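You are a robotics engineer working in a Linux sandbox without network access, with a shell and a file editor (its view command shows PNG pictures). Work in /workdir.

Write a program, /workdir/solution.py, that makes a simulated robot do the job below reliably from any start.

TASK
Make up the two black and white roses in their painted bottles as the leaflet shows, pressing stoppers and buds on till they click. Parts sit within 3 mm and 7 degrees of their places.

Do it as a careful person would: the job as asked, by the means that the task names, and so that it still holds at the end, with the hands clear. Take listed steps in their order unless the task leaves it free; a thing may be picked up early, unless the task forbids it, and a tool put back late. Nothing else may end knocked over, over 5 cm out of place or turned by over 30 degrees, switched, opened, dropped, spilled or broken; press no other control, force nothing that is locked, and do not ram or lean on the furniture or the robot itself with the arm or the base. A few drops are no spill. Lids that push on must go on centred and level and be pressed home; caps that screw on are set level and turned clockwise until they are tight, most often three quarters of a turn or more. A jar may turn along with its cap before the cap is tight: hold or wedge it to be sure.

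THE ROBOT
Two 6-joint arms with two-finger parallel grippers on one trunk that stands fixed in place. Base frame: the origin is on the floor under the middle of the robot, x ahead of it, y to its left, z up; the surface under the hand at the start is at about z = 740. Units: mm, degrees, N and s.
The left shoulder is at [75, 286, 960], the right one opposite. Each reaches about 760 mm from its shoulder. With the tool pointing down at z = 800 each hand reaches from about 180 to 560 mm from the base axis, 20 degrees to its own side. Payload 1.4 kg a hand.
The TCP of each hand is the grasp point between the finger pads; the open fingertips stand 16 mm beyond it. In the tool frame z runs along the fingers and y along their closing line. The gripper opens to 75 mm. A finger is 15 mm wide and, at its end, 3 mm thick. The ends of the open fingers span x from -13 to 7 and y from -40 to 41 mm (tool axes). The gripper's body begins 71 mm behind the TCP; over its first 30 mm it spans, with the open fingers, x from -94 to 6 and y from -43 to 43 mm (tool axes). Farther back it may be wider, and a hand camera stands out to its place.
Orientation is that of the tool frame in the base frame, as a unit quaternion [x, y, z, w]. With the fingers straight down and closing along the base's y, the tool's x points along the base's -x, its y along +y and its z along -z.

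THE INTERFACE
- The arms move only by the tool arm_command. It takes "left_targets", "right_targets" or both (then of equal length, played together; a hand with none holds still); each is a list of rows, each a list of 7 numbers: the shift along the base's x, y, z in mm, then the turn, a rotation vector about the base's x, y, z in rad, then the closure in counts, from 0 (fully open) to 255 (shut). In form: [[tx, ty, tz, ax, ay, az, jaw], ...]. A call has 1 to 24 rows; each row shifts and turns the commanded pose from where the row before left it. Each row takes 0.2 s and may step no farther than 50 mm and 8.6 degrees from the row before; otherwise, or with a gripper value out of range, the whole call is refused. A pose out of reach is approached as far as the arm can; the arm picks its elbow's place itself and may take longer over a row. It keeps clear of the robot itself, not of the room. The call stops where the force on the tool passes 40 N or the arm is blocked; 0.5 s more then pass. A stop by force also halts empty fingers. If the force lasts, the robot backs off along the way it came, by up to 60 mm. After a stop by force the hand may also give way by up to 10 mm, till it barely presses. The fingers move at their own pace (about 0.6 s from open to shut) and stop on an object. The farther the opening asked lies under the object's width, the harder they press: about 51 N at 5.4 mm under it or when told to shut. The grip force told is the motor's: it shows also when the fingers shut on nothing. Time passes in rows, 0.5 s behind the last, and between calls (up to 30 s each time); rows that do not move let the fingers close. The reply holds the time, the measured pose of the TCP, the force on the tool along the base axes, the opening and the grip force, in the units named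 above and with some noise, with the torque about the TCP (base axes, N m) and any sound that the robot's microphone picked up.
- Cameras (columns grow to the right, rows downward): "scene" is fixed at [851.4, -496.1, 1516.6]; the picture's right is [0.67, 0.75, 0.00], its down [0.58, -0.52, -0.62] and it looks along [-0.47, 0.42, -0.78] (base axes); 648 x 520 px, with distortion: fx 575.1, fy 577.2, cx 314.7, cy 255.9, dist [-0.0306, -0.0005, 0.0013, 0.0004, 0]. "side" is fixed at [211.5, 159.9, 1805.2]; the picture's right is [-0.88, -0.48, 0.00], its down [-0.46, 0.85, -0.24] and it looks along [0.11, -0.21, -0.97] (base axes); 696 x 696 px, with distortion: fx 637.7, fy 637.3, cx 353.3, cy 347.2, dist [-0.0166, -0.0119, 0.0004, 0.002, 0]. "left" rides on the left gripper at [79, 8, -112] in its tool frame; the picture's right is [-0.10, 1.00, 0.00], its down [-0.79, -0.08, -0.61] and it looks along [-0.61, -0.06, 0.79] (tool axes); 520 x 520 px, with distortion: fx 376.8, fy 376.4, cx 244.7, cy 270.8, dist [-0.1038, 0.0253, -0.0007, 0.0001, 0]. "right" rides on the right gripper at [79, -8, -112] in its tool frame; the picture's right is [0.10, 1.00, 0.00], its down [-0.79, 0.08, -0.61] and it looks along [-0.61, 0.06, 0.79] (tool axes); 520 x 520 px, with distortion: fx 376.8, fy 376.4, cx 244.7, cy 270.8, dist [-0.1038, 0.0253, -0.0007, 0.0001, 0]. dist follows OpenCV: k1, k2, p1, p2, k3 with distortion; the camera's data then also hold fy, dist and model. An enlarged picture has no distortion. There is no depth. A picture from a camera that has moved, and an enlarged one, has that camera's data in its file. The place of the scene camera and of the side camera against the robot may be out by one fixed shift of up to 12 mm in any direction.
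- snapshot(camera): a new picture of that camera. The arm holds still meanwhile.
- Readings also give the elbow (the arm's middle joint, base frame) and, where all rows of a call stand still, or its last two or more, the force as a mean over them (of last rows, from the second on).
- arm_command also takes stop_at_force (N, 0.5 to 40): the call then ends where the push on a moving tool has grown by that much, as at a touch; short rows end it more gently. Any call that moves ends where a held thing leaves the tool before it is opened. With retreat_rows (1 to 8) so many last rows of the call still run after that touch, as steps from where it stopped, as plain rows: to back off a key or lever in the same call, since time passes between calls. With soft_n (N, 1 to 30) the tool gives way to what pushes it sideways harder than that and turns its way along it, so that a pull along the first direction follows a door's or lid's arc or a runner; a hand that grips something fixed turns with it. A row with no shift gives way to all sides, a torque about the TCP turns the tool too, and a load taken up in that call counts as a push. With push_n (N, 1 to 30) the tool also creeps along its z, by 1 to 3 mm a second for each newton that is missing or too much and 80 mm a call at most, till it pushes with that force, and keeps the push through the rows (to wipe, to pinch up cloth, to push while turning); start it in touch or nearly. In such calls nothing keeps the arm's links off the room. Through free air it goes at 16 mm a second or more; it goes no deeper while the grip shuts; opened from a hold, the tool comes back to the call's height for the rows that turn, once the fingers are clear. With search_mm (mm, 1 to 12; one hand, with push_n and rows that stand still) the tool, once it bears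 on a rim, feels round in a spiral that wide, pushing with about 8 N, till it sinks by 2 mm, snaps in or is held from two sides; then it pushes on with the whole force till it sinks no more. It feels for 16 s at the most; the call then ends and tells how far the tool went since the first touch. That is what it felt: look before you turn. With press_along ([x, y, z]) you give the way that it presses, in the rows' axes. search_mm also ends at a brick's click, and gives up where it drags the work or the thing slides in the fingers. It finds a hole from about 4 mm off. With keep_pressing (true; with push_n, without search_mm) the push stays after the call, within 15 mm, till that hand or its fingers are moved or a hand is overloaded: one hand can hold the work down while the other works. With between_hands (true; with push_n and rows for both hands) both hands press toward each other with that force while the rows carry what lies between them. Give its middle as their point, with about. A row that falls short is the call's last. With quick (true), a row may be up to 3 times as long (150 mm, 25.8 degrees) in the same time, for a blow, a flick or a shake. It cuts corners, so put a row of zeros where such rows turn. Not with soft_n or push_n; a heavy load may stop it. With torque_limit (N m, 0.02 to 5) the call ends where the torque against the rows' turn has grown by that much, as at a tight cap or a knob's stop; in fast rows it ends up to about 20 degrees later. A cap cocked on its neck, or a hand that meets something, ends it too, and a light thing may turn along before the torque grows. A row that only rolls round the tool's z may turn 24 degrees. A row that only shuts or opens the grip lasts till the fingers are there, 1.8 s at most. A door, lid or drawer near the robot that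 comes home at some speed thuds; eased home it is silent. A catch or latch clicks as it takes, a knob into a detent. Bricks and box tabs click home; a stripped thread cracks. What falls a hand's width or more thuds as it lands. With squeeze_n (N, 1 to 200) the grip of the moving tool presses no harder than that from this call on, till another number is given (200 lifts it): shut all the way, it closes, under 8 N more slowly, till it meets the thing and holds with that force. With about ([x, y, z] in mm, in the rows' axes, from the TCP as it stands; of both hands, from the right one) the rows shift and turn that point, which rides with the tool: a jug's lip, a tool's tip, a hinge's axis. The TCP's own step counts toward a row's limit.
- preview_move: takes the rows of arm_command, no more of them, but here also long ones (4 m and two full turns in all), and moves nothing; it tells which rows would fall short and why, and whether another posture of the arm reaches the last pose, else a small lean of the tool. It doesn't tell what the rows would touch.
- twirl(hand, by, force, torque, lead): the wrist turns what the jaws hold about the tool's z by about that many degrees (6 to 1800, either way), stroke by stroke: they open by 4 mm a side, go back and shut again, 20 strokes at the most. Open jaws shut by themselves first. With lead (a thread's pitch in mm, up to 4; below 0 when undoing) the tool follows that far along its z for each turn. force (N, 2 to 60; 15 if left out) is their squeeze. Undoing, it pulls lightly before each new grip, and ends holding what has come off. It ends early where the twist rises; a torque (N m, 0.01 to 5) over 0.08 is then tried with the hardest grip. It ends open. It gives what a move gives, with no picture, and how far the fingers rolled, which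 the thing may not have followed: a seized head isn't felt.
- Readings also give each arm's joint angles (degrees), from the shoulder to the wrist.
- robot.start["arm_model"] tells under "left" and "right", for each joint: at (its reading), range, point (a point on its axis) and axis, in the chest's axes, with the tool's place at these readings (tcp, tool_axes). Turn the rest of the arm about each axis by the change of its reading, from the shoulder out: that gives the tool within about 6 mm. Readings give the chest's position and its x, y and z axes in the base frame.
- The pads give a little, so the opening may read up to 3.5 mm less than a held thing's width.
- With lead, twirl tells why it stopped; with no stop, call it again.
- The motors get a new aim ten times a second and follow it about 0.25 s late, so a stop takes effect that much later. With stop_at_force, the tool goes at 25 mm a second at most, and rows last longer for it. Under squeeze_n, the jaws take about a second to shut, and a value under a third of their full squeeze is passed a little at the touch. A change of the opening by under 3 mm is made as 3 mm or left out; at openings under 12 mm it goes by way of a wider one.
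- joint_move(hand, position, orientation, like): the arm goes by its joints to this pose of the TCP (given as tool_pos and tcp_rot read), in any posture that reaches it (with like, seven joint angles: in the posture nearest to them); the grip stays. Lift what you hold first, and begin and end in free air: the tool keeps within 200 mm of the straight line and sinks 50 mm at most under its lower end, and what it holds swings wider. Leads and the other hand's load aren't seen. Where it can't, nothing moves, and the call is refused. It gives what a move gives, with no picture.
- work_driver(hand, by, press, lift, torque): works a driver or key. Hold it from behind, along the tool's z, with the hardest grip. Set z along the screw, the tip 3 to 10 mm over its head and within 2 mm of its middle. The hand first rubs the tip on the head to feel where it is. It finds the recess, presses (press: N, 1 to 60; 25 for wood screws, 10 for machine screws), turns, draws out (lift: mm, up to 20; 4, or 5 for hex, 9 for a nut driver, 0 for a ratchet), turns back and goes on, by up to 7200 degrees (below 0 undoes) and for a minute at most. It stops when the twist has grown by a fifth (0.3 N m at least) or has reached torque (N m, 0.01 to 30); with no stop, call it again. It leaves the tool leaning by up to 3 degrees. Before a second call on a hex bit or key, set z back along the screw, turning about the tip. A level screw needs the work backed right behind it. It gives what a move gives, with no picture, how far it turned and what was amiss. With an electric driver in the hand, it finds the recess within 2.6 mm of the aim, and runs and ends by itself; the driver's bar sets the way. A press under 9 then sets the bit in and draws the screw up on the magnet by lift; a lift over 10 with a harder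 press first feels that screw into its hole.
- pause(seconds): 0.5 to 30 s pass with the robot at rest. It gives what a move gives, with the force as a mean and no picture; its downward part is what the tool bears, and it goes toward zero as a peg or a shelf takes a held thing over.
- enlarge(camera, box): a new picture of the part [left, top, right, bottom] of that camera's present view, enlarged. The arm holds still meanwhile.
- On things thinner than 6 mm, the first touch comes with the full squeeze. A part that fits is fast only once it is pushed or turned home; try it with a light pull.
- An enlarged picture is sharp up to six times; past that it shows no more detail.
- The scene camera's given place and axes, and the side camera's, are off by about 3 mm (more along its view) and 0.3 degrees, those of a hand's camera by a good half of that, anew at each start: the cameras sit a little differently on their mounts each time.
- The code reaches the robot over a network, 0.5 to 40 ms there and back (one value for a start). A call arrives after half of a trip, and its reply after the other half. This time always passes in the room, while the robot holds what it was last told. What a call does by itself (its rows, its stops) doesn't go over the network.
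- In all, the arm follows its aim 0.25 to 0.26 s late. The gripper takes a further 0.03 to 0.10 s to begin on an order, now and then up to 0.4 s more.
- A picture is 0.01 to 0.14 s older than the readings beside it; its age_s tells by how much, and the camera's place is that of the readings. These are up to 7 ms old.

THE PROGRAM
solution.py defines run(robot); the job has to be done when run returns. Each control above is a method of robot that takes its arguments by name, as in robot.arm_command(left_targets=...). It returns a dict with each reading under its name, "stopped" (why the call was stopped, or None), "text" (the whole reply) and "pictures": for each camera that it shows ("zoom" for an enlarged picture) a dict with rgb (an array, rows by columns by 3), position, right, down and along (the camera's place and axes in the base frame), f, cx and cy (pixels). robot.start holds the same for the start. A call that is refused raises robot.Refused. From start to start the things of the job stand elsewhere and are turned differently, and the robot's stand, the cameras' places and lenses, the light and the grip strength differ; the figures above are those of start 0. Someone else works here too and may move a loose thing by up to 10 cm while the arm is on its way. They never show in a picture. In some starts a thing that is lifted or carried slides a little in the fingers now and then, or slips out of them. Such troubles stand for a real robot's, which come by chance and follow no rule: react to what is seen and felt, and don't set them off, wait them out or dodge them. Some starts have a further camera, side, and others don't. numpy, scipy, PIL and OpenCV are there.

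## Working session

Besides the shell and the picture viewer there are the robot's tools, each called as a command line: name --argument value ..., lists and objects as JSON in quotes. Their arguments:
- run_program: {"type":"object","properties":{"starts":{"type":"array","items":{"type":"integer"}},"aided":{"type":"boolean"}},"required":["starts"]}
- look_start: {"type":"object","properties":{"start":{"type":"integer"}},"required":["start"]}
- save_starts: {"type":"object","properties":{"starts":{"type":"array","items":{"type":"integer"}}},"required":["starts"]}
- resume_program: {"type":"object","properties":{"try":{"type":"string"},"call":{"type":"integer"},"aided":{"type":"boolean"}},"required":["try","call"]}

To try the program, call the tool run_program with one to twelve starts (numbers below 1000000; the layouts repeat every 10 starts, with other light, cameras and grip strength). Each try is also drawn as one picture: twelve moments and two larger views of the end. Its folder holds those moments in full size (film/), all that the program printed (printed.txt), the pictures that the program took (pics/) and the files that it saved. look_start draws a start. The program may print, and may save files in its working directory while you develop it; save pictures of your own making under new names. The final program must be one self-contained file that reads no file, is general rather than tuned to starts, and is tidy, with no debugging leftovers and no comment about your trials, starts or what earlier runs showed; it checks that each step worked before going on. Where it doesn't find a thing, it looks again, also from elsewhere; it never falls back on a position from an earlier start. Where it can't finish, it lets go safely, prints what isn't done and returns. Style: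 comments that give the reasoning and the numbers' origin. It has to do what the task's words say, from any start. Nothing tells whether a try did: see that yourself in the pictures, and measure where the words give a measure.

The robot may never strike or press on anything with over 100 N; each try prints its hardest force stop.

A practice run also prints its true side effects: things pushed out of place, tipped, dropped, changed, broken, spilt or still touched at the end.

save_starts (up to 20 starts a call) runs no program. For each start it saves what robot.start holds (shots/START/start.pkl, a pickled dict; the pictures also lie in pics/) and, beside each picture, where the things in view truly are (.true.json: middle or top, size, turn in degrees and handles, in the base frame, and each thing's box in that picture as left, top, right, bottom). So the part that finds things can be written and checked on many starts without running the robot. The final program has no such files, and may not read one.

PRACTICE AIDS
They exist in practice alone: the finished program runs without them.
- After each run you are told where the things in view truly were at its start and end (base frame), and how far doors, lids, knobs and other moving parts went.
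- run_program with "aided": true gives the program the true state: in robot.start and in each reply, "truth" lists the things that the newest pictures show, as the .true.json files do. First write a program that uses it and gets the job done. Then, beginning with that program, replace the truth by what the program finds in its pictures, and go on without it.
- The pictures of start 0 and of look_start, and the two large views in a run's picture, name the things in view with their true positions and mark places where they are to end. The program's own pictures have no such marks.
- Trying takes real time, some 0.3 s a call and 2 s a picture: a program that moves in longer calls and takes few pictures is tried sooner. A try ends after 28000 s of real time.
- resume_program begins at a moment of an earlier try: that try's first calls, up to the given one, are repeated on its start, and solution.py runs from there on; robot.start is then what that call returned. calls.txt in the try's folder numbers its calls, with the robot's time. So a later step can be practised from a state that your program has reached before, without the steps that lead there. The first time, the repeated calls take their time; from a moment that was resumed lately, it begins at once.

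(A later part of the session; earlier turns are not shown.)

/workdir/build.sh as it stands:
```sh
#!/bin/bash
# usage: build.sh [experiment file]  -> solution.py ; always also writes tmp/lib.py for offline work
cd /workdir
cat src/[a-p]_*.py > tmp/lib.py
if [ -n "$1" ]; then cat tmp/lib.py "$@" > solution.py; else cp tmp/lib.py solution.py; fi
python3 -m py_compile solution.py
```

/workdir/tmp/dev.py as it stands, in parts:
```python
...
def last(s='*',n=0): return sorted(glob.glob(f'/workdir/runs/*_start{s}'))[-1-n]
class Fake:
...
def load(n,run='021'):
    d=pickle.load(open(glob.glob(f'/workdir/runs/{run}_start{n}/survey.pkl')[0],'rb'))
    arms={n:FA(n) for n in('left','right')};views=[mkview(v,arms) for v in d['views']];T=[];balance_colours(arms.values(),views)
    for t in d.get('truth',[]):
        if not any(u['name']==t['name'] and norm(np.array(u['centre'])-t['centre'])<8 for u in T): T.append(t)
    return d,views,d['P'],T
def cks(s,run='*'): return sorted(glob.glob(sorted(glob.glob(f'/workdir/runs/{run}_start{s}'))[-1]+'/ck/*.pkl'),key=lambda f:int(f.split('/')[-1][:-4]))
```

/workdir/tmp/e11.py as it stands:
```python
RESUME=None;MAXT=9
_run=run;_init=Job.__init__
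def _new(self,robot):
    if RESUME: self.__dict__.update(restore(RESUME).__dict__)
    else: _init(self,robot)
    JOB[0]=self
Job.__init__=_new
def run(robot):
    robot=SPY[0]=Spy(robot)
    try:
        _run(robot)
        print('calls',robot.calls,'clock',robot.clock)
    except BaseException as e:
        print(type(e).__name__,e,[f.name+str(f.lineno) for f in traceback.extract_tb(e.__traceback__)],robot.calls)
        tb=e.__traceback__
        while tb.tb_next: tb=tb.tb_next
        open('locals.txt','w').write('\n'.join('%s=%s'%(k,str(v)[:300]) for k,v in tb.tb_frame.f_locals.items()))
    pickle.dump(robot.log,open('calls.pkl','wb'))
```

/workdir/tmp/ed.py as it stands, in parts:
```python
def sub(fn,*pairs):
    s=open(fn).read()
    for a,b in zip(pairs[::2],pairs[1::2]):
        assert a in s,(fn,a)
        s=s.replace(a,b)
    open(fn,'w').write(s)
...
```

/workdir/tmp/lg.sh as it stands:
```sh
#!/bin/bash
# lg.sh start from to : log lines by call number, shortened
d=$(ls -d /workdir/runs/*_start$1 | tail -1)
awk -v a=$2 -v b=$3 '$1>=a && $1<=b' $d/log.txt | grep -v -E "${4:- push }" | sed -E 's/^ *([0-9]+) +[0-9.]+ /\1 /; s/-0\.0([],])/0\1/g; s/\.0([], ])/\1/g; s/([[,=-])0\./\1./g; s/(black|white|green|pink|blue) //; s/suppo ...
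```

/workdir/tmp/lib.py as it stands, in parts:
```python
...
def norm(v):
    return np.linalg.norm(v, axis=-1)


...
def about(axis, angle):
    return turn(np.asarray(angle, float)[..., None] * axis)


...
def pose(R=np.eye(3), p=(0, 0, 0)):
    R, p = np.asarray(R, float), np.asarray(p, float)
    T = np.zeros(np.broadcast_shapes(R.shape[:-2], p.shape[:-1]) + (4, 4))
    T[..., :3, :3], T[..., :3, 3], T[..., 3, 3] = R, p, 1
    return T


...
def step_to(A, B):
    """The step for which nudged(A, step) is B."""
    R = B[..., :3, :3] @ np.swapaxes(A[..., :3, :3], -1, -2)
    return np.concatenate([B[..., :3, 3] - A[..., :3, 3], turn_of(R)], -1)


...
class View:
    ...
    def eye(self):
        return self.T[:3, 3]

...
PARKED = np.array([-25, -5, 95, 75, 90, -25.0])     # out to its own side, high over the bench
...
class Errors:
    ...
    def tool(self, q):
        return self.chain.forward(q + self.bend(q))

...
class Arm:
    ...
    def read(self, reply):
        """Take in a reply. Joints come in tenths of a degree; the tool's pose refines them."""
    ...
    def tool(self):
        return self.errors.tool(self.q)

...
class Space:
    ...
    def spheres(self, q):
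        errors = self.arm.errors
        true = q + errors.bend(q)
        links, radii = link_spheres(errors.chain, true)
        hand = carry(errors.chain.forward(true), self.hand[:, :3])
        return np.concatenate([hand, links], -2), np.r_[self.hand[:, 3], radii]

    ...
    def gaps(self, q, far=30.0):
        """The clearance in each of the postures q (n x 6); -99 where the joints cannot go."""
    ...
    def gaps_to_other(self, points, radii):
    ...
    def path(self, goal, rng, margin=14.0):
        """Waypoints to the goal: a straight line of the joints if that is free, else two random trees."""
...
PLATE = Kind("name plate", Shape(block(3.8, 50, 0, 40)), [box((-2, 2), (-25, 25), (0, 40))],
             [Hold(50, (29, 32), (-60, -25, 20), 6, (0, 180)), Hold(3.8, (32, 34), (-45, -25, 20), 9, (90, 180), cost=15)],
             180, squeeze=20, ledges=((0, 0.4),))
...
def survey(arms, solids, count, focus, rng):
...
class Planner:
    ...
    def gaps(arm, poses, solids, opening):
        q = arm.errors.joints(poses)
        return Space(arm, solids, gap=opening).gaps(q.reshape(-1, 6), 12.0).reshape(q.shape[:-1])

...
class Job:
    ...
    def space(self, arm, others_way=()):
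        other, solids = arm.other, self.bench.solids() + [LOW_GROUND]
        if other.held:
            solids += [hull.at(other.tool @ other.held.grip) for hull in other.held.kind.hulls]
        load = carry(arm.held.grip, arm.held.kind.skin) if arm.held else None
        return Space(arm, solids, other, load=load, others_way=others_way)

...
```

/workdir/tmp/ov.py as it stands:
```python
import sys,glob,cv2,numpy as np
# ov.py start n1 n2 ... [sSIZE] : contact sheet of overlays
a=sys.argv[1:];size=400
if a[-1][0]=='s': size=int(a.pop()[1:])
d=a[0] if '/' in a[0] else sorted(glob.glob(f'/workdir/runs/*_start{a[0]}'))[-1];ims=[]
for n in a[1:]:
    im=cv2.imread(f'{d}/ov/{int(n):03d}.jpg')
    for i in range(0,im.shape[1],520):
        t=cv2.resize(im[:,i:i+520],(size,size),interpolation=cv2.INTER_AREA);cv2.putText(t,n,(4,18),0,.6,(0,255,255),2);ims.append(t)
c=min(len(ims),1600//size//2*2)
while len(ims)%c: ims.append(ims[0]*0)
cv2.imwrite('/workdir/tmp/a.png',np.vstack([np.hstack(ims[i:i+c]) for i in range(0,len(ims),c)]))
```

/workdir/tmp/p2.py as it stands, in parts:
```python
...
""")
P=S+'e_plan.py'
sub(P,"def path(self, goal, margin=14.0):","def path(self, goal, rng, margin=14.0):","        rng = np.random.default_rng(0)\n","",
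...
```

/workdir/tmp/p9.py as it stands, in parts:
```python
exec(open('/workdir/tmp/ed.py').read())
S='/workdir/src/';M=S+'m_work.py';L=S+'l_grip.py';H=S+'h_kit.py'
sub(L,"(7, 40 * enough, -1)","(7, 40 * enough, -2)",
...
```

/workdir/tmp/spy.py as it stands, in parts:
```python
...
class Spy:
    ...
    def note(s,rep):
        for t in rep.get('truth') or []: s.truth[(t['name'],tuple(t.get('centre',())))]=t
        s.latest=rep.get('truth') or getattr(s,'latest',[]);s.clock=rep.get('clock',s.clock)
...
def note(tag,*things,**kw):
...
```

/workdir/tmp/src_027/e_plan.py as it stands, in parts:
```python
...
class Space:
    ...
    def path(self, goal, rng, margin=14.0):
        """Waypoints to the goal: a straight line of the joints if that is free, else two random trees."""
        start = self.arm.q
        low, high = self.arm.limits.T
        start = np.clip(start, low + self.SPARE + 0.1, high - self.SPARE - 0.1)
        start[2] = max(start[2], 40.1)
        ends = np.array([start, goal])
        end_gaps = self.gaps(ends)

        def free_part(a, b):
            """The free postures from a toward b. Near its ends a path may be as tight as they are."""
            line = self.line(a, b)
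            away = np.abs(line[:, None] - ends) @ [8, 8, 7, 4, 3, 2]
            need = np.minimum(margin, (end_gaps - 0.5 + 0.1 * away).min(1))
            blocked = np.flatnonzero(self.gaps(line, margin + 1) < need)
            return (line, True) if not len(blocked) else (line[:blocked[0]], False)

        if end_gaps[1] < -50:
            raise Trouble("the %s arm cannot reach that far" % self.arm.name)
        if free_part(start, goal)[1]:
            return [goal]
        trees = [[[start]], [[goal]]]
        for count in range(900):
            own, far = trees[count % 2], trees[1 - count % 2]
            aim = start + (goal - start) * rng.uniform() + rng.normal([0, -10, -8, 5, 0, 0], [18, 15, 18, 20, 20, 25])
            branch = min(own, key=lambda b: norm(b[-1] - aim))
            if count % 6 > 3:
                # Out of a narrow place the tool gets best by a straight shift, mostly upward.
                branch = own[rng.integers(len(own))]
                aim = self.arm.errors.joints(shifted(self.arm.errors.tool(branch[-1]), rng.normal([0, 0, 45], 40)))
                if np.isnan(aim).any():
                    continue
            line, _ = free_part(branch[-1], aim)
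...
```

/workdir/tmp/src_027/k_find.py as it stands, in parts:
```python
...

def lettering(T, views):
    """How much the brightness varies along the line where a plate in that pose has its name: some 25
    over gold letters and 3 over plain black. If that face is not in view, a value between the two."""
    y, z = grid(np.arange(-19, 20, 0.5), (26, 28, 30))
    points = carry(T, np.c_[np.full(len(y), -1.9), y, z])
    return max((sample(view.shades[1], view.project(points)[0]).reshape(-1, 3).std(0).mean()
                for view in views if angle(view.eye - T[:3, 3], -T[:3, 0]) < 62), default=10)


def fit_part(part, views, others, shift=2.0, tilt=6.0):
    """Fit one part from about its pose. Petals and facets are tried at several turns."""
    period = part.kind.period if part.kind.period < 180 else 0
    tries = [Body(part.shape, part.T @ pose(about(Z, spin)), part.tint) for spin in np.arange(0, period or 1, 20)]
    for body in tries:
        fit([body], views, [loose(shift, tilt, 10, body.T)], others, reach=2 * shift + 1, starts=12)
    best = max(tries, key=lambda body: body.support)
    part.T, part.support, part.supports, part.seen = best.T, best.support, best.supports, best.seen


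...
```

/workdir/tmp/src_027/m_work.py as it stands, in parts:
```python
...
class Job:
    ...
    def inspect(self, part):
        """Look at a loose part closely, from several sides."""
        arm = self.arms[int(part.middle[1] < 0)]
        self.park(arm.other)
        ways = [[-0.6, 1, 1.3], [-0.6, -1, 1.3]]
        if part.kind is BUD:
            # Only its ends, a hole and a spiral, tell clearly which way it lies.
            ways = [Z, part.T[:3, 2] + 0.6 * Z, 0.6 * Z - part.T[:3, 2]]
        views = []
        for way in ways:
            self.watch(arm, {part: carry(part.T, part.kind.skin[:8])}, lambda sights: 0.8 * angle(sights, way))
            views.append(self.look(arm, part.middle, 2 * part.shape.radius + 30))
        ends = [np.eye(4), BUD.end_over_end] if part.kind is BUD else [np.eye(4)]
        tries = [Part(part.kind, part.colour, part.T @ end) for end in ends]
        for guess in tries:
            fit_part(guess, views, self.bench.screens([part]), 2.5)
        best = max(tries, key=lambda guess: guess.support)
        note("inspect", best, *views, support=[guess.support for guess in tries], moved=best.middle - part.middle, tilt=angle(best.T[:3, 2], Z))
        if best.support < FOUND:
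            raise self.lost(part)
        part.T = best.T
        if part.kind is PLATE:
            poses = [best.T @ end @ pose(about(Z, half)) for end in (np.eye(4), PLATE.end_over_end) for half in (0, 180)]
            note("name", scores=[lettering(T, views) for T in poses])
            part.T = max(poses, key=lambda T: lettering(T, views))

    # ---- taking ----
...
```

View /workdir/tmp/a.png

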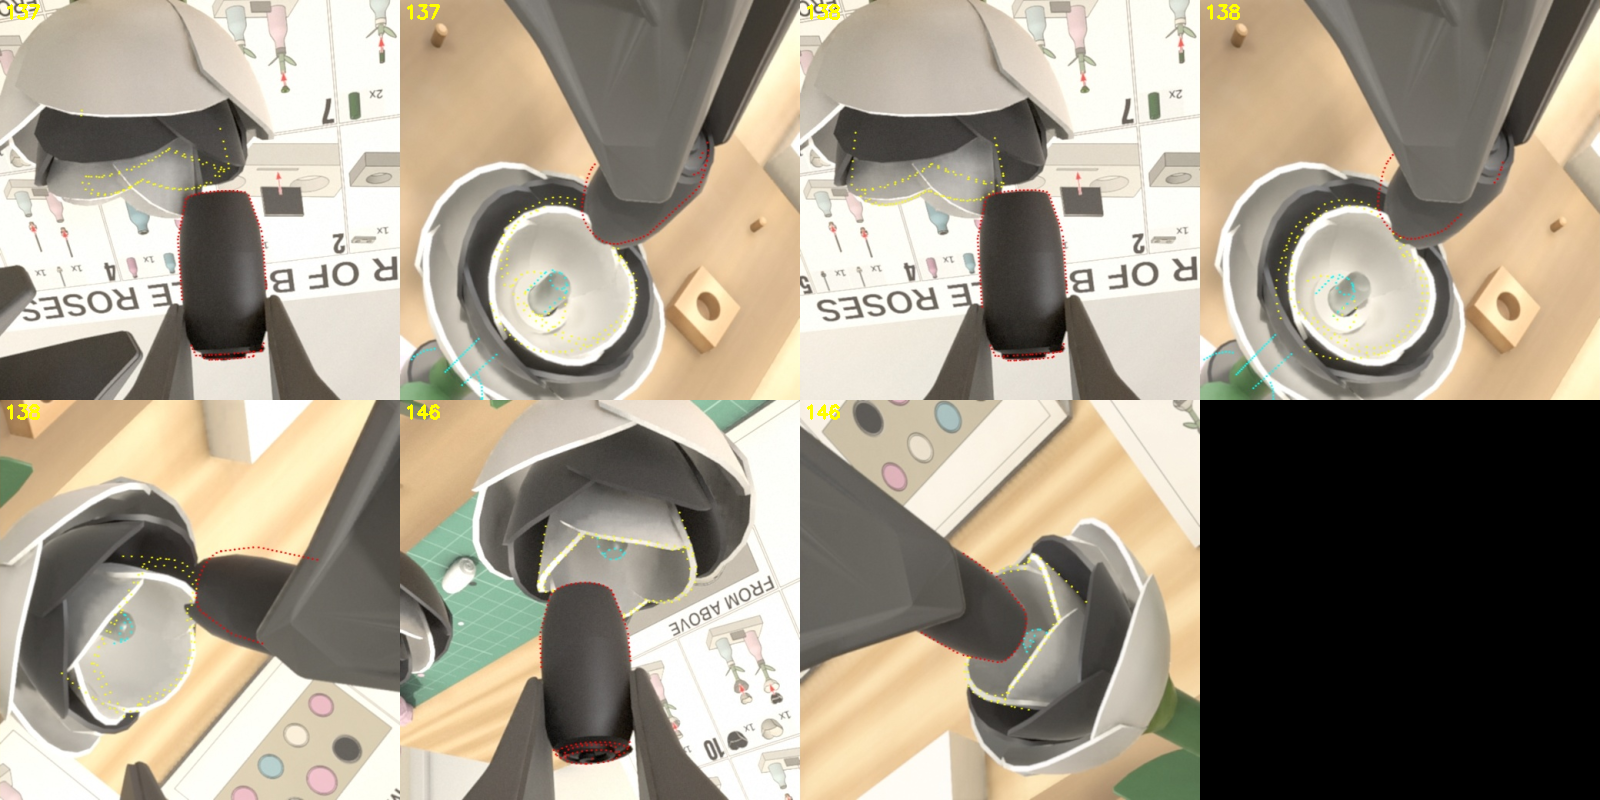

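```bash
cd /workdir; for d in runs/02[67]_start*; do echo -n "${d#runs/02?_start}: "; grep -E "inspect (black|white) bud" $d/log.txt | sed -E 's/.*inspect (.).* support=\[([^]]*)\].*tilt=([0-9]+).*/\1[\2]t\3/; s/0\././g' | tr '\n' ' '; echo; done; cd tmp; python3 ov.py 74 142 143 s260
```

```text
53: b[.59,.44]t90 b[.64,.44]t89 w[.49,.6]t90 w[.66,.43]t89 
56: b[.64,.49]t90 w[.68,.45]t90 w[.22,.15]t90 w[.66,.47]t90 
60: b[.67,.5]t90 w[.68,.49]t90 
61: b[.65,.46]t89 w[.7,.48]t90 
62: b[.62,.45]t90 w[.56,.37]t90 
63: b[.62,.49]t89 w[.53,.63]t90 w[.67,.51]t88 
64: b[.49,.69]t89 b[.43,.36]t91 w[.69,.5]t90 
65: b[.46,.65]t90 w[.62,.44]t90 
66: b[.47,.66]t90 b[.48,.66]t89 w[.5,.68]t89 w[.7,.52]t90 
67: b[.63,.45]t90 w[.61,.45]t89 w[.62,.42]t90 
68: b[.63,.45]t89 b[.67,.45]t90 w[.68,.51]t90 
69: b[.66,.45]t90 b[.63,.47]t89 w[.65,.49]t90 
70: b[.68,.45]t90 w[.68,.48]t90 
71: b[.67,.49]t89 b[.65,.47]t90 w[.68,.47]t90 w[.67,.47]t90 
72: b[.64,.47]t90 w[.63,.44]t90 
73: b[.42,.58]t89 b[.64,.49]t90 w[.46,.63]t88 w[.52,.62]t88 w[.58,.41]t89 
74: b[.65,.45]t90 b[.68,.48]t90 b[.47,.52]t177 b[.54,.55]t4 w[.63,.49]t90 w[.66,.49]t89 
75: b[.68,.46]t90 w[.48,.68]t90 
76: b[.64,.46]t90 w[.67,.42]t90 w[.7,.45]t90 
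77: b[.66,.5]t90 w[.63,.48]t90 w[.6,.42]t89 
78: b[.66,.45]t90 b[.64,.47]t89 w[.52,.7]t90 
79: b[.63,.49]t90 b[.65,.49]t90 w[.66,.5]t90 
82: b[.65,.47]t90 w[.63,.43]t90 w[.62,.43]t90 
83: b[.67,.46]t90 b[.66,.42]t90 w[.47,.6]t89 w[.6,.44]t89 
```

View /workdir/tmp/a.png

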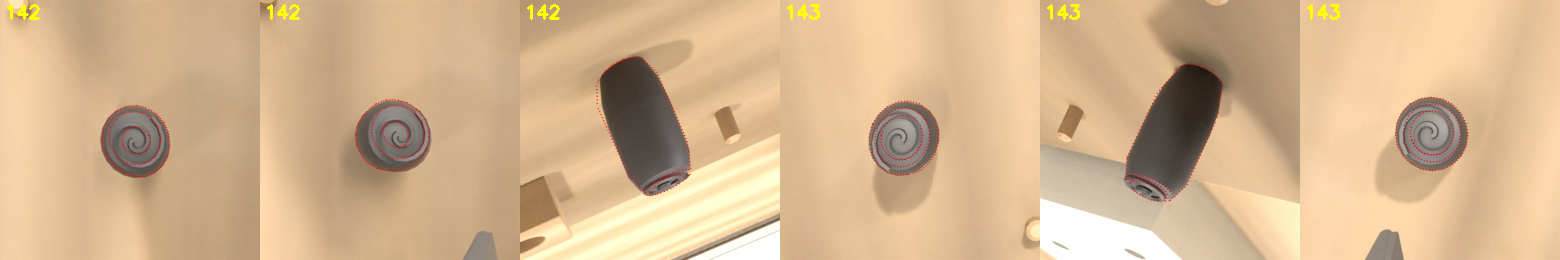

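```bash
cd /workdir/tmp; cat > t76.py <<'E'
from dev import *
fs=[f for f in cks(76) if 476<=int(f.split('/')[-1][:-4])<=484];print(fs)
d=pickle.load(open(last(76)+'/survey.pkl','rb'));SPY[0]=None
import dev
class U(Up):
    def persistent_load(s,p): return Fake(d['start']) if p=='robot' else super().persistent_load(p)
for f in fs:
    job,c=U(open(f,'rb')).load()
    for a in job.arms:
        sp=job.space(a);pts,r=sp.spheres(a.q[None])
        print(c,a.name,a.q.round(),a.tool[:3,3].round(),'gap',sp.gaps(a.q[None]).round(1),'other',sp.gaps_to_other(pts,r).round(1),'parkgap',sp.gaps(PARKED[None]).round(1))
        t=time.time();ok=0
        for k in range(3):
            try: sp.path(PARKED,np.random.default_rng(k),14);ok+=1
            except Trouble: pass
        print('   ok',ok,'%.1fs'%(time.time()-t))
E
python3 t76.py
```

```text
['/workdir/runs/027_start76/ck/478.pkl', '/workdir/runs/027_start76/ck/480.pkl', '/workdir/runs/027_start76/ck/481.pkl', '/workdir/runs/027_start76/ck/483.pkl']
478 left [ 70.  34.  98.  34. 133. -77.] [338. -45. 898.] gap [22.8] other [28.1] parkgap [30.]
   ok 3 0.7s
478 right [ 28.  24.  86.  50.  68. -45.] [425. -72. 934.] gap [12.2] other [28.1] parkgap [30.]
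   ok 0 14.2s
480 left [-25.  -5.  95.  74.  91. -26.] [ 289.  430. 1040.] gap [30.] other [inf] parkgap [30.]
   ok 3 0.0s
480 right [ 28.  25.  85.  50.  68. -45.] [426. -71. 933.] gap [12.4] other [inf] parkgap [30.]
   ok 0 10.4s
481 left [-25.  -5.  95.  75.  90. -25.] [ 288.  428. 1041.] gap [30.] other [inf] parkgap [30.]
   ok 3 0.0s
481 right [ 28.  25.  85.  50.  68. -45.] [426. -70. 933.] gap [11.9] other [inf] parkgap [30.]
   ok 0 10.0s
483 left [-25.  -5.  95.  75.  90. -25.] [ 288.  427. 1041.] gap [30.] other [inf] parkgap [30.]
   ok 3 0.0s
483 right [ 28.  24.  84.  52.  68. -45.] [425. -72. 941.] gap [12.5] other [inf] parkgap [30.]
   ok 0 10.1s
```

```bash
cd /workdir; cat tmp/ed.py; cat > tmp/x.py <<'E'
from ed import *
sub('e_plan.py','''        end_gaps = self.gaps(ends)
''','''        end_gaps, ease = self.gaps(ends), 1
''')
sub('e_plan.py','''(end_gaps - 0.5 + 0.1 * away).min(1))''','''(end_gaps - 0.5 * ease + 0.1 / ease * away).min(1))''')
sub('e_plan.py','''            own, far = trees[count % 2], trees[1 - count % 2]
''','''            ease = 1 + count // 150         # the way out of a narrow place may stay narrow for long
            own, far = trees[count % 2], trees[1 - count % 2]
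''')
sub('m_work.py','''            # Only its ends, a hole and a spiral, tell clearly which way it lies.
            ways = [Z, part.T[:3, 2] + 0.6 * Z, 0.6 * Z - part.T[:3, 2]]
''','''            # Only its ends, a hole and a spiral, tell clearly which way it lies. If it stands, its taper does.
            along = part.T[:3, 2] if abs(part.T[2, 2]) < 0.7 else Y
            ways = [Z, 0.6 * Z + along, 0.6 * Z - along]
''')
sub('m_work.py','''        best = max(tries, key=lambda guess: guess.support)
        note("inspect"''','''        best = max(tries, key=lambda guess: guess.support + 0.04 * guess.T[2, 2])
        note("inspect"''')
sub('m_work.py','''            poses = [best.T @ end @ pose(about(Z, half)) for end in (np.eye(4), PLATE.end_over_end) for half in (0, 180)]
            note("name", scores=[lettering(T, views) for T in poses])
            part.T = max(poses, key=lambda T: lettering(T, views))
''','''            # Its outline is the same four ways round; the likeliest is the nearest to how it stood in its holder.
            poses = [best.T @ end @ pose(about(Z, half)) for end in (np.eye(4), PLATE.end_over_end) for half in (0, 180)]
            part.T = min(poses, key=lambda T: norm(step_to(self.bench.board, T)[3:]))
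''')
s=open('/workdir/src/k_find.py').read();a=s.index('def lettering');b=s.index('def fit_part');open('/workdir/src/k_find.py','w').write(s[:a]+s[b:])
E
cd tmp; python3 x.py; cd ..; ./build.sh tmp/spy.py tmp/e11.py; cd tmp; python3 t76.py | tail -12
```

```text
def sub(fn,*pairs):
    s=open(fn).read()
    for a,b in zip(pairs[::2],pairs[1::2]):
        assert a in s,(fn,a)
        s=s.replace(a,b)
    open(fn,'w').write(s)
def between(fn,a,b,new):
    s=open(fn).read();i=s.index(a);j=s.index(b,i+1) if b else len(s)
    open(fn,'w').write(s[:i]+new+s[j:])
480 left [-25.  -5.  95.  74.  91. -26.] [ 289.  430. 1040.] gap [30.] other [inf] parkgap [30.]
   ok 3 0.0s
480 right [ 28.  25.  85.  50.  68. -45.] [426. -71. 933.] gap [12.4] other [inf] parkgap [30.]
   ok 0 10.3s
481 left [-25.  -5.  95.  75.  90. -25.] [ 288.  428. 1041.] gap [30.] other [inf] parkgap [30.]
   ok 3 0.0s
481 right [ 28.  25.  85.  50.  68. -45.] [426. -70. 933.] gap [11.9] other [inf] parkgap [30.]
   ok 0 9.8s
483 left [-25.  -5.  95.  75.  90. -25.] [ 288.  427. 1041.] gap [30.] other [inf] parkgap [30.]
   ok 3 0.0s
483 right [ 28.  24.  84.  52.  68. -45.] [425. -72. 941.] gap [12.5] other [inf] parkgap [30.]
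   ok 0 9.4sTraceback (most recent call last):
  File "/workdir/tmp/x.py", line 2, in <module>
    sub('e_plan.py','''        end_gaps = self.gaps(ends)
    ~~~^^^^^^^^^^^^^^^^^^^^^^^^^^^^^^^^^^^^^^^^^^^^^^^^^^
    ''','''        end_gaps, ease = self.gaps(ends), 1
    ^^^^^^^^^^^^^^^^^^^^^^^^^^^^^^^^^^^^^^^^^^^^^^^^^^
    ''')
    ^^^^
  File "/workdir/tmp/ed.py", line 2, in sub
    s=open(fn).read()
      ~~~~^^^^
FileNotFoundError: [Errno 2] No such file or directory: 'e_plan.py'
```

```bash
cd /workdir; tmp/lg.sh 72 540 625 " push | settled" 220 | grep -v "compare" | head -40; echo; tmp/lg.sh 79 405 470 " push | settled" 220 | grep -v compare | head -34
```

```text
548 at grasp miss=[-.8,-.3,-2.4,1.4,.1,.9] 
549 shut gap=12.2 grip=12.5 
551 grip leaf sprig S[.69,.69] V[.75] moved=[.2,-.3,.3,1,.9,1.5] gap=12.2 #53
568 lined miss=[.1,-.1,3.1,-.4,0,.3] aim=[.1,-.2,0] 
569 dipped force=[-2.5,-3.1,-1.4] off=[.1,-.1,3.1,-.4,0,.3] passed=True 
571 down force=[4.9,4.3,1.9] off=[.6,-.3,-.2,-.4,.2,-.1] 
572 down force=[3.5,3.3,1.2] off=[.6,.7,-2.1,-.1,-.3,-.1] 
573 down force=[.6,0,1.7] off=[.3,.5,.9,.2,-.2,-.1] 
574 down force=[.2,-.2,2.2] off=[0,.2,1.1,.1,-.2,-.1] 
575 down force=[.6,.6,1.8] off=[0,1.1,.8,0,-.1,0] 
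583 check leaf sprig off=[5.7,.6,-5.1,.1,.9,-1.1] tilt=.6 
583 TROUBLE what=Trouble('the leaf sprig does not sit right') where=['<lambda>2388', 'advance2355', 'check2322'] 
583 attempt leaf sprig 
590 inspect leaf sprig S[.73] moved=[-5,-.4,3.8] tilt=.4 #57
590 plan leaf sprig arm=right pitch=-26.1 width=13.2 opening=29.2 drop=.5 cost=13.8 goal=[412.8,-54,869.2] tilt=.3 
593 approach leaf sprig S.73 V[.64] moved=[-1.3,.5,0,-.3,-.3,.1] #58
596 at grasp miss=[-.2,.9,-.7,.3,0,-.7] 
597 shut gap=11.8 grip=18.8 
599 grip leaf sprig S[.56,.56] V[.44] moved=[-.4,0,-.3,-1.7,-.6,-3.6] gap=11.8 #59
613 lined miss=[-.3,-.2,3.4,-.2,.3,1] aim=[-.2,-.2,0] 
614 dipped force=[-5.4,-2.3,-1.6] off=[-.3,-.2,3.4,-.2,.3,1] passed=True 
616 down force=[6.4,3.5,1.7] off=[-.1,-.4,-.5,-.3,.2,.1] 
617 down force=[4.8,2.6,2.1] off=[-.2,.3,-2.7,-.3,.2,.2] 
618 down force=[3,1.5,1] off=[.4,-.1,-1.8,0,-.1,.1] 
619 down force=[.3,-.6,2.5] off=[.2,.4,.9,.1,-.2,.2] 
620 down force=[-.1,-.3,1.7] off=[.3,0,.6,.1,-.2,.1] 

405 shut gap=11.5 grip=17.1 
407 grip leaf sprig S[.62,.62] V[.54] moved=[-1,0,.1,4.6,.6,4.3] gap=11.5 #39
419 lined miss=[.1,-.2,3.4,.3,.2,-.4] aim=[.3,-.3,0] 
420 dipped force=[-3,.9,-.7] off=[.1,-.2,3.4,.3,.2,-.4] passed=True 
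422 down force=[6.2,-3.8,1.1] off=[-1.1,-1.1,.1,-.1,.2,0] 
423 down force=[.7,-1,3] off=[-.9,-1.5,1,-.3,0,0] 
424 down force=[.3,.4,2] off=[-1,-1.7,.4,-.3,0,-.1] 
425 down force=[.2,.3,2.6] off=[-.2,-.1,1.3,-.2,0,0] 
426 down force=[-.5,-.4,2.6] off=[.4,0,1.4,-.3,-.1,0] 
427 down force=[.1,-.6,2.4] off=[-.6,-1.2,.4,-.2,-.2,-.1] 
434 check leaf sprig off=[-.5,-.2,0,-.2,.9,7.9] tilt=.9 
434 TROUBLE what=Trouble('the leaf sprig does not sit right') where=['<lambda>2388', 'advance2355', 'check2322'] 
434 attempt leaf sprig 
439 inspect leaf sprig S[.73] moved=[-.6,.7,-1.6] tilt=.6 #43
439 plan leaf sprig arm=left pitch=-38.6 width=13.2 opening=29.2 drop=.5 cost=15.8 goal=[478.8,7.4,888.9] tilt=.6 
441 approach leaf sprig S.63 V[.66] moved=[.9,-.5,.4,.2,-.1,.4] #44
446 at grasp miss=[-.1,-.9,-.2,0,.6,-.1] 
447 shut gap=11.5 grip=19.5 
449 grip leaf sprig S[.54,.54] V[.5] moved=[-.7,0,-.8,-2.8,.1,-4.8] gap=11.5 #45
465 lined miss=[-.2,-.8,2.9,.2,.3,.9] aim=[0,-.8,0] 
```

```bash
cd /workdir/src; PYTHONPATH=../tmp python3 ../tmp/x.py; cd ..; ./build.sh tmp/spy.py tmp/e11.py; cd tmp; python3 t76.py | grep -A1 right
```

```text
478 right [ 28.  24.  86.  50.  68. -45.] [425. -72. 934.] gap [12.2] other [28.1] parkgap [30.]
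   ok 3 3.1s
--
480 right [ 28.  25.  85.  50.  68. -45.] [426. -71. 933.] gap [12.4] other [inf] parkgap [30.]
   ok 3 3.5s
--
481 right [ 28.  25.  85.  50.  68. -45.] [426. -70. 933.] gap [11.9] other [inf] parkgap [30.]
   ok 3 2.5s
--
483 right [ 28.  24.  84.  52.  68. -45.] [425. -72. 941.] gap [12.5] other [inf] parkgap [30.]
   ok 3 2.0s
```

```bash
cd /workdir; tmp/lg.sh 73 415 640 " push | settled|as before| down |compare|lined" 220 | head -40; echo; tmp/lg.sh 83 430 740 " push | settled|as before| down |compare|lined" 220 | head -50
```

```text
417 approach leaf sprig S.67 V[.86] moved=[-.5,-.2,-.5,-.1,-.4,-.1] #43
428 at grasp miss=[-4.9,0,-9.1,.3,1.3,-.5] 
429 shut gap=0 grip=10.3 
430 TROUBLE what=Trouble('the fingers did not close on the leaf sprig') where=['<lambda>2388', 'advance2343', 'take2054'] 
430 attempt leaf sprig 
437 inspect leaf sprig S[.18] moved=[5.4,.3,0] tilt=80.8 #44
437 TROUBLE what=Trouble('the leaf sprig is not where it should be') where=['<lambda>2388', 'advance2339', 'inspect2021'] 
437 attempt leaf sprig 
500 base at=[471.8,37.7,749.5] S[.52,.39] 
500 survey missing=[] 
507 inspect leaf sprig S[.69] moved=[1.5,-.1,.1] tilt=89.1 #45
507 plan leaf sprig arm=left pitch=-126.3 width=13.2 opening=20.2 drop=None cost=66.7 goal=[555.6,188.9,760.2] tilt=90 
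510 approach leaf sprig S.69 V[.86] moved=[.9,-.3,.2,.3,.3,.1] #46
521 at grasp miss=[-3.5,2.9,-9,.1,.6,.1] 
522 shut gap=0 grip=10.7 
523 TROUBLE what=Trouble('the fingers did not close on the leaf sprig') where=['<lambda>2388', 'advance2343', 'take2054'] 
523 attempt leaf sprig 
530 inspect leaf sprig S[.17] moved=[6.9,-2.8,-.8] tilt=79.3 #47
530 TROUBLE what=Trouble('the leaf sprig is not where it should be') where=['<lambda>2388', 'advance2339', 'inspect2021'] 
530 attempt leaf sprig 
592 base at=[472.2,38.1,749.3] S[.53,.41] 
592 survey missing=[] 
598 inspect leaf sprig S[.68] moved=[.9,-1,.4] tilt=72.7 #48
598 plan leaf sprig arm=left pitch=-114 width=13.2 opening=20.2 drop=None cost=78 goal=[419.4,-123.3,756.4] tilt=75.9 
601 approach leaf sprig S.71 V[.86] moved=[1.3,.4,0,-.2,-.2,-.1] #49
612 at grasp miss=[-1.1,1.2,-.8,-.2,.5,.1] 
613 shut gap=12.4 grip=8.2 
615 grip leaf sprig S[.63,.63] V[.83] moved=[.5,1.2,-.7,.2,0,3.5] gap=12.4 #50
624 attempt leaf sprig 
630 inspect leaf sprig S[.74] moved=[-5.2,1.1,-1.4] tilt=72.8 #51
630 plan leaf sprig arm=right pitch=-53.1 width=13.2 opening=20.2 drop=.5 cost=37.7 goal=[480.6,89.4,888.6] tilt=.1 
632 approach leaf sprig S.69 V[.85] moved=[.3,1.4,.5,.1,1.3,0] #52
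636 at grasp miss=[.3,.1,-.1,-.2,-.4,.6] 
637 shut gap=11.6 grip=14.8 
639 grip leaf sprig S[.76,.76] V[.76] moved=[3,.1,.9,0,-1,.3] gap=11.6 #53

438 inspect leaf sprig S[.37] moved=[.9,-.8,1.5] tilt=72.2 #42
438 plan leaf sprig arm=left pitch=-112.6 width=13.2 opening=20.2 drop=None cost=40.3 goal=[427.8,210.8,759.9] tilt=90 
441 approach leaf sprig S.05 V[.86] moved=[.2,-.3,.1,-1.1,.6,-.5] #43
441 TROUBLE what=Trouble('the leaf sprig is not where it should be') where=['<lambda>2388', 'advance2343', 'take2049', 'approach2042'] 
441 attempt leaf sprig 
510 base at=[472.8,36.8,748.9] S[.49,.39] 
510 survey missing=[] 
517 inspect leaf sprig S[.72] moved=[.2,1.2,1.6] tilt=72.7 #44
517 plan leaf sprig arm=left pitch=-108 width=13.2 opening=20.2 drop=None cost=75.7 goal=[427.1,208.5,759.9] tilt=90 
519 approach leaf sprig S.71 V[.86] moved=[.9,-.2,0,-.2,-.2,-.2] #45
530 at grasp miss=[-8.2,5.3,-14.2,0,2.5,-.1] 
531 shut gap=0 grip=.1 
532 TROUBLE what=Trouble('the fingers did not close on the leaf sprig') where=['<lambda>2388', 'advance2343', 'take2054'] 
532 attempt leaf sprig 
538 inspect leaf sprig S[.16] moved=[2.7,2.6,-.3] tilt=68.9 #46
538 TROUBLE what=Trouble('the leaf sprig is not where it should be') where=['<lambda>2388', 'advance2339', 'inspect2021'] 
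538 attempt leaf sprig 
601 base at=[472.3,38.4,748.7] S[.48,.35] 
601 survey missing=[] 
608 inspect leaf sprig S[.72] moved=[-.5,-.8,1.2] tilt=72.7 #47
608 plan leaf sprig arm=left pitch=-115.5 width=13.2 opening=20.2 drop=None cost=71.6 goal=[387.3,244.8,756.1] tilt=75.9 
612 approach leaf sprig S.7 V[.86] moved=[.9,0,0,-.1,-.1,0] #48
623 at grasp miss=[-5.2,-.1,-8.8,.3,1.3,.1] 
624 shut gap=0 grip=9.5 
625 TROUBLE what=Trouble('the fingers did not close on the leaf sprig') where=['<lambda>2388', 'advance2343', 'take2054'] 
625 attempt leaf sprig 
631 inspect leaf sprig S[.08] moved=[1.1,.3,.3] tilt=71 #49
631 TROUBLE what=Trouble('the leaf sprig is not where it should be') where=['<lambda>2388', 'advance2339', 'inspect2021'] 
631 attempt leaf sprig 
694 base at=[472.8,37.3,748.9] S[.49,.38] 
694 survey missing=[] 
701 inspect leaf sprig S[.68] moved=[-.8,-1.4,2.8] tilt=72.3 #50
701 plan leaf sprig arm=left pitch=-116 width=13.2 opening=20.2 drop=None cost=63.7 goal=[571.1,195.5,756.5] tilt=75.9 
704 approach leaf sprig S.68 V[.85] moved=[0,1,-.3,-.1,.4,.1] #51
715 at grasp miss=[-.6,0,-1.5,0,-.2,0] 
716 shut gap=12.6 grip=8.6 
718 grip leaf sprig S[.2,.66] V[.78] moved=[-3.4,-.3,4.6,7.3,-17.2,-3.9] gap=12.6 #52
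718 replan drop=None cost=13.8 goal=[414.5,212.4,756.2] slid=[-1.5,-.3,5.3,7.3,-17.4,-3.9] 
729 attempt leaf sprig 
734 inspect leaf sprig S[.73] moved=[-2.1,-.5,-.7] tilt=72.7 #53
734 plan leaf sprig arm=left pitch=-54.9 width=13.2 opening=20.2 drop=.5 cost=39.2 goal=[481.3,89.6,888.1] tilt=.1 
736 approach leaf sprig S.7 V[.82] moved=[-.3,-.6,.2,-.3,.8,-.1] #54
740 at grasp miss=[.2,-.6,-.3,.6,-.5,-.6] 
```

```bash
cd /workdir/tmp; python3 ov.py 83 44 45 46 48 51 s400
```

```text
(no output)
```

View /workdir/tmp/a.png

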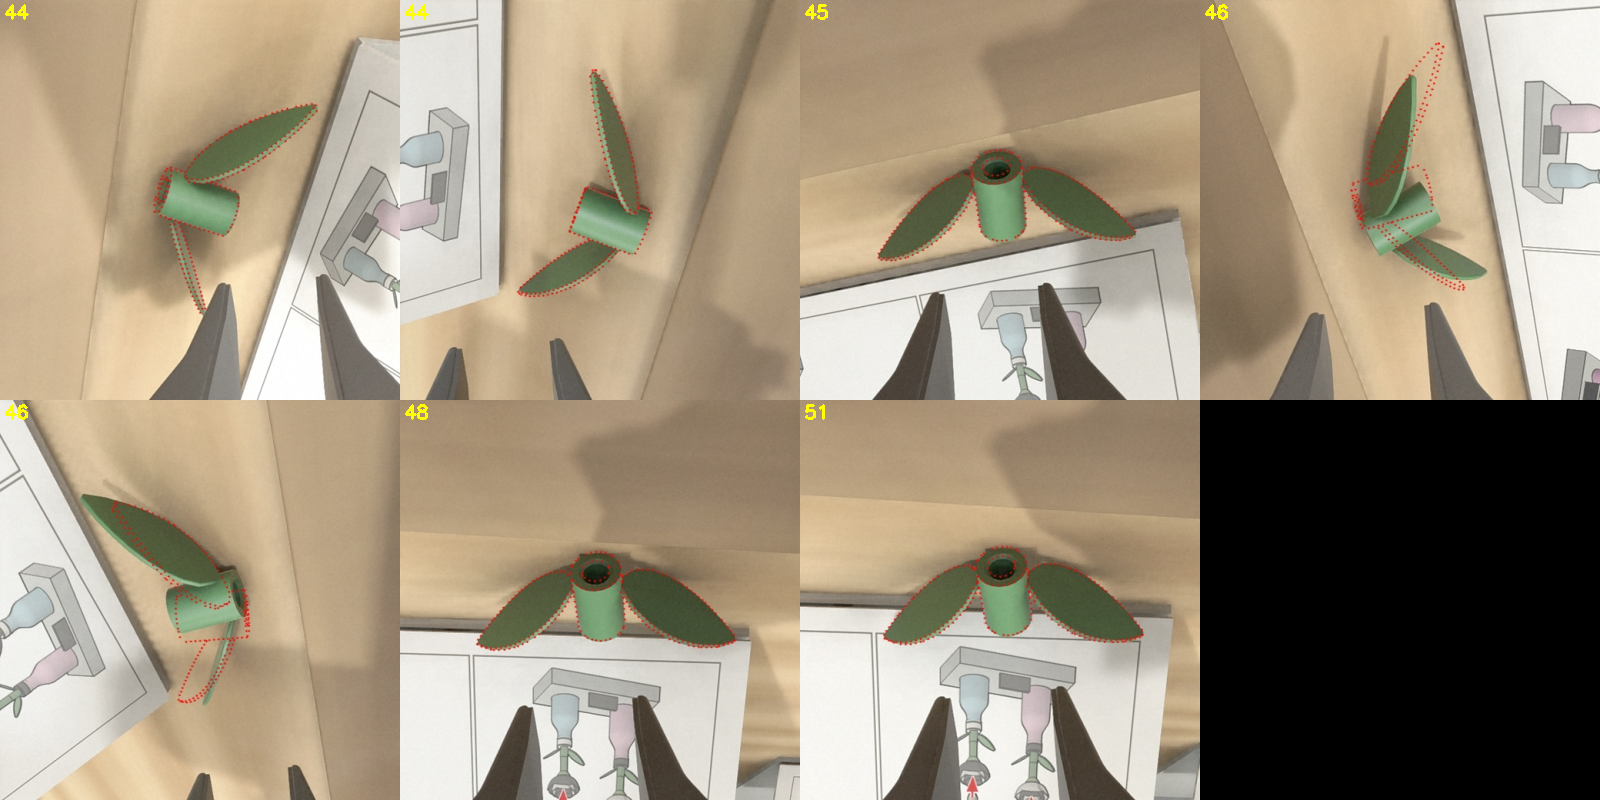

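```bash
cd /workdir/tmp; cat t1.py; python3 t1.py 83 519 531 left; cat ../src/d_solid.py | sed -n 55,113p
```

```text
from dev import *
s,a,b,h=sys.argv[1],int(sys.argv[2]),int(sys.argv[3]),sys.argv[4]
L=pickle.load(open(last(s)+'/calls.pkl','rb'))
job=restore(sorted(glob.glob(last(s)+'/ck/*.pkl'))[0]);arm=job.arms[h=='right']
T=None
for i in range(1,b):
    n,k,rp=L[i-1]
    if n=='joint_move' and k['hand']==h: T=pose(Rotation.from_quat(k['orientation']).as_matrix(),k['position'])
    rows=np.array(k.get(h+'_targets',[[0]*7]));P=[]
    for r in rows:
        if T is not None: T=nudged(T,np.r_[r[:3],np.degrees(r[3:6])]);P.append(T)
    if i<a or h+'_joint angles' not in rp: continue
    q=np.array(rp[h+'_joint angles'])[REAL_JOINTS];C=arm.ideal.inverse(np.array(P))-q
    print(i,n[:3],len(rows),'q',q,'cmd',C[-1].round(1),'peak',C[np.abs(C).argmax(0),range(6)].round(1),'F',rp[h+'_contact_force'],rp['stopped'] or '')
520 arm 10 q [10.1 70.3 46.2 27.3 89.  -0.1] cmd [-0.2  2.4 -0.1  1.1  0.1  0. ] peak [ -0.2 -10.9  16.1  -1.5   0.1   0. ] F [-12.3, 2.3, 4.1] 
521 arm 5 q [10.2 70.3 46.2 27.2 89.1 -0.1] cmd [ 0.   1.2 -0.1  0.7  0.6  0. ] peak [ 0.   3.  -0.1  1.6  1.2  0. ] F [-7.6, 0.8, 2.9] 
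522 arm 5 q [10.2 70.3 46.2 27.2 89.1 -0.1] cmd [ 0.   1.2 -0.1  0.7  0.9  0. ] peak [ 0.   3.4 -0.1  2.   1.8  0. ] F [-6.6, 1.6, 2.4] 
523 arm 5 q [10.2 70.4 45.8 27.7 89.1 -0.1] cmd [0.  1.1 0.3 0.2 0.7 0. ] peak [0.  3.6 0.3 1.7 1.7 0. ] F [-11.4, 1.8, 1.6] 
524 arm 5 q [10.3 70.7 45.7 27.5 89.1 -0.1] cmd [-0.1  1.   0.4  0.8  0.6  0. ] peak [-0.1  3.8  0.4  2.2  1.6  0. ] F [-4.6, 0.7, 2.1] 
525 arm 5 q [10.3 70.7 45.7 27.5 89.2  0. ] cmd [-0.1  1.   0.4  0.9  1.1 -0.1] peak [-0.1  3.9  0.4  2.3  2.1 -0.1] F [1.0, -0.4, 3.0] 
526 arm 5 q [10.3 70.7 45.7 27.5 89.3  0. ] cmd [-0.1  1.   0.4  0.9  1.  -0.1] peak [-0.1  3.9  0.4  2.3  2.  -0.1] F [1.2, -0.6, 1.5] 
527 arm 5 q [10.4 70.7 46.  27.2 89.3  0.1] cmd [-0.2  1.   0.1  1.2  1.2 -0.2] peak [-0.2  3.9  0.1  2.6  2.1 -0.2] F [3.5, -0.9, 1.7] 
528 arm 5 q [10.6 70.7 46.2 26.8 89.5  0.1] cmd [-0.   0.9 -0.1  1.3  1.4 -0.2] peak [-0.   3.8 -0.1  2.8  2.4 -0.2] F [6.2, -2.3, 1.8] 
529 arm 5 q [10.6 70.7 46.2 26.7 89.9  0.1] cmd [-0.   0.8 -0.1  1.2  1.3 -0.2] peak [-0.   3.7 -0.1  2.7  2.2 -0.2] F [3.0, -0.8, 1.6] 
530 arm 5 q [10.6 70.8 46.  26.8 89.9  0.1] cmd [-0.   0.7  0.1  1.1  1.2 -0.2] peak [-0.   3.6  0.1  2.6  2.2 -0.2] F [-3.6, 1.6, 1.6] 
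        pad = far + np.max(radii)
        low, high = flat.min(0) - pad, flat.max(0) + pad
        for solid in solids:
            if (solid.low > high).any() or (solid.high < low).any():
                continue
            a, b = solid.low - pad, solid.high + pad
            near = np.flatnonzero((z < b[2]) & (z > a[2]) & (y > a[1]) & (y < b[1]) & (x > a[0]) & (x < b[0]))
            gap[near] = np.minimum(gap[near], solid.distance(flat[near]) - reach[near])
    return gap.reshape(points.shape[:-1]).min(-1)


# The gripper in its tool frame, measured in the other hand's pictures. A finger is a
# triangle with a straight edge on the camera's side, and it thickens toward its root.
TIP = 16.0
FINGER_DEPTH = [0, 32, 57, 75, 84]                  # from the tip
FINGER_THICK = [2.2, 7.4, 17, 24, 24]
FINGER_BACK = [-5.5, -35, -60, -94, -94]            # x of the slanted edge
FINGER_FRONT = 6.0


def finger_solids(gap):
    out = []
    for side in (1, -1):
        cuts = [[(x, side * (gap / 2 + y), TIP - d) for x in (back, FINGER_FRONT) for y in (0, thick)]
                for d, thick, back in zip(FINGER_DEPTH, FINGER_THICK, FINGER_BACK)]
        out += [Solid(cuts[0] + cuts[1]), Solid(cuts[1] + cuts[2]), Solid(cuts[2] + cuts[3] + cuts[4])]
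    return out


HAND_SOLIDS = [box((-96, 8), (-45, 45), (-97, -66)), turned([(32, -95), (32, -215)], (-44, 0))]


def hand_spheres(gap, side):
    """Spheres (x, y, z, radius) that fill the fingers, the gripper's body and its camera."""
    out = []
    for depth in (1.2, 4, 8, 13, 19, 26, 34, 43, 53, 64, 75):
        r = np.interp(depth, FINGER_DEPTH, FINGER_THICK) / 2 + 0.02 * depth
        back = np.interp(depth, FINGER_DEPTH, FINGER_BACK)
        for x in np.linspace(back + 0.8 * r, FINGER_FRONT - 0.8 * r, 3 if depth < 10 else 5):
            out += [(x, s * (gap / 2 + r), TIP - depth, r) for s in (1, -1)]
    out += [(x, y, -82, 19) for x in (-81, -56, -32, -7) for y in (-30, 0, 30)]
    out += [(-44, 0, z, 34) for z in (-110, -140, -170)] + [(-82, 0, -105, 18)]
    out += [(x, 4 * side, -128, 14) for x in (5, 30, 55)] + [(88, 8 * side, -123, 30)]
    return np.array(out, float)


def link_spheres(chain, q):
    """Centres (..., n, 3) and radii of spheres round the upper arm, forearm and wrist."""
    _, points, axes = chain.frames(q)
    shoulder, elbow, wrist, cross = (points[..., i, :] for i in (1, 2, 3, 4))
    centres = [shoulder + (elbow - shoulder) * 0.8]
    centres += [elbow + (wrist - elbow) * t for t in np.linspace(0, 1, 6)]
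    centres += [(wrist + cross) / 2, cross + 45 * chain.side * axes[..., 4, :]]
    return np.stack(centres, -2), np.array([42, 62, 58, 52, 48, 45, 45, 48, 42.0])


# The robot's own shelf, post and shoulders, with the room that its controller demands round them.
TRUNK = [box((-70, 178), (-410, 410), (830, 905)), box((-70, 115), (-95, 95), (0, 840)),
         turned([(42, 890), (42, 1900)], (-30, 0)), *(turned([(85, 890), (85, 1020)], (65, y)) for y in (300, -300))]
```

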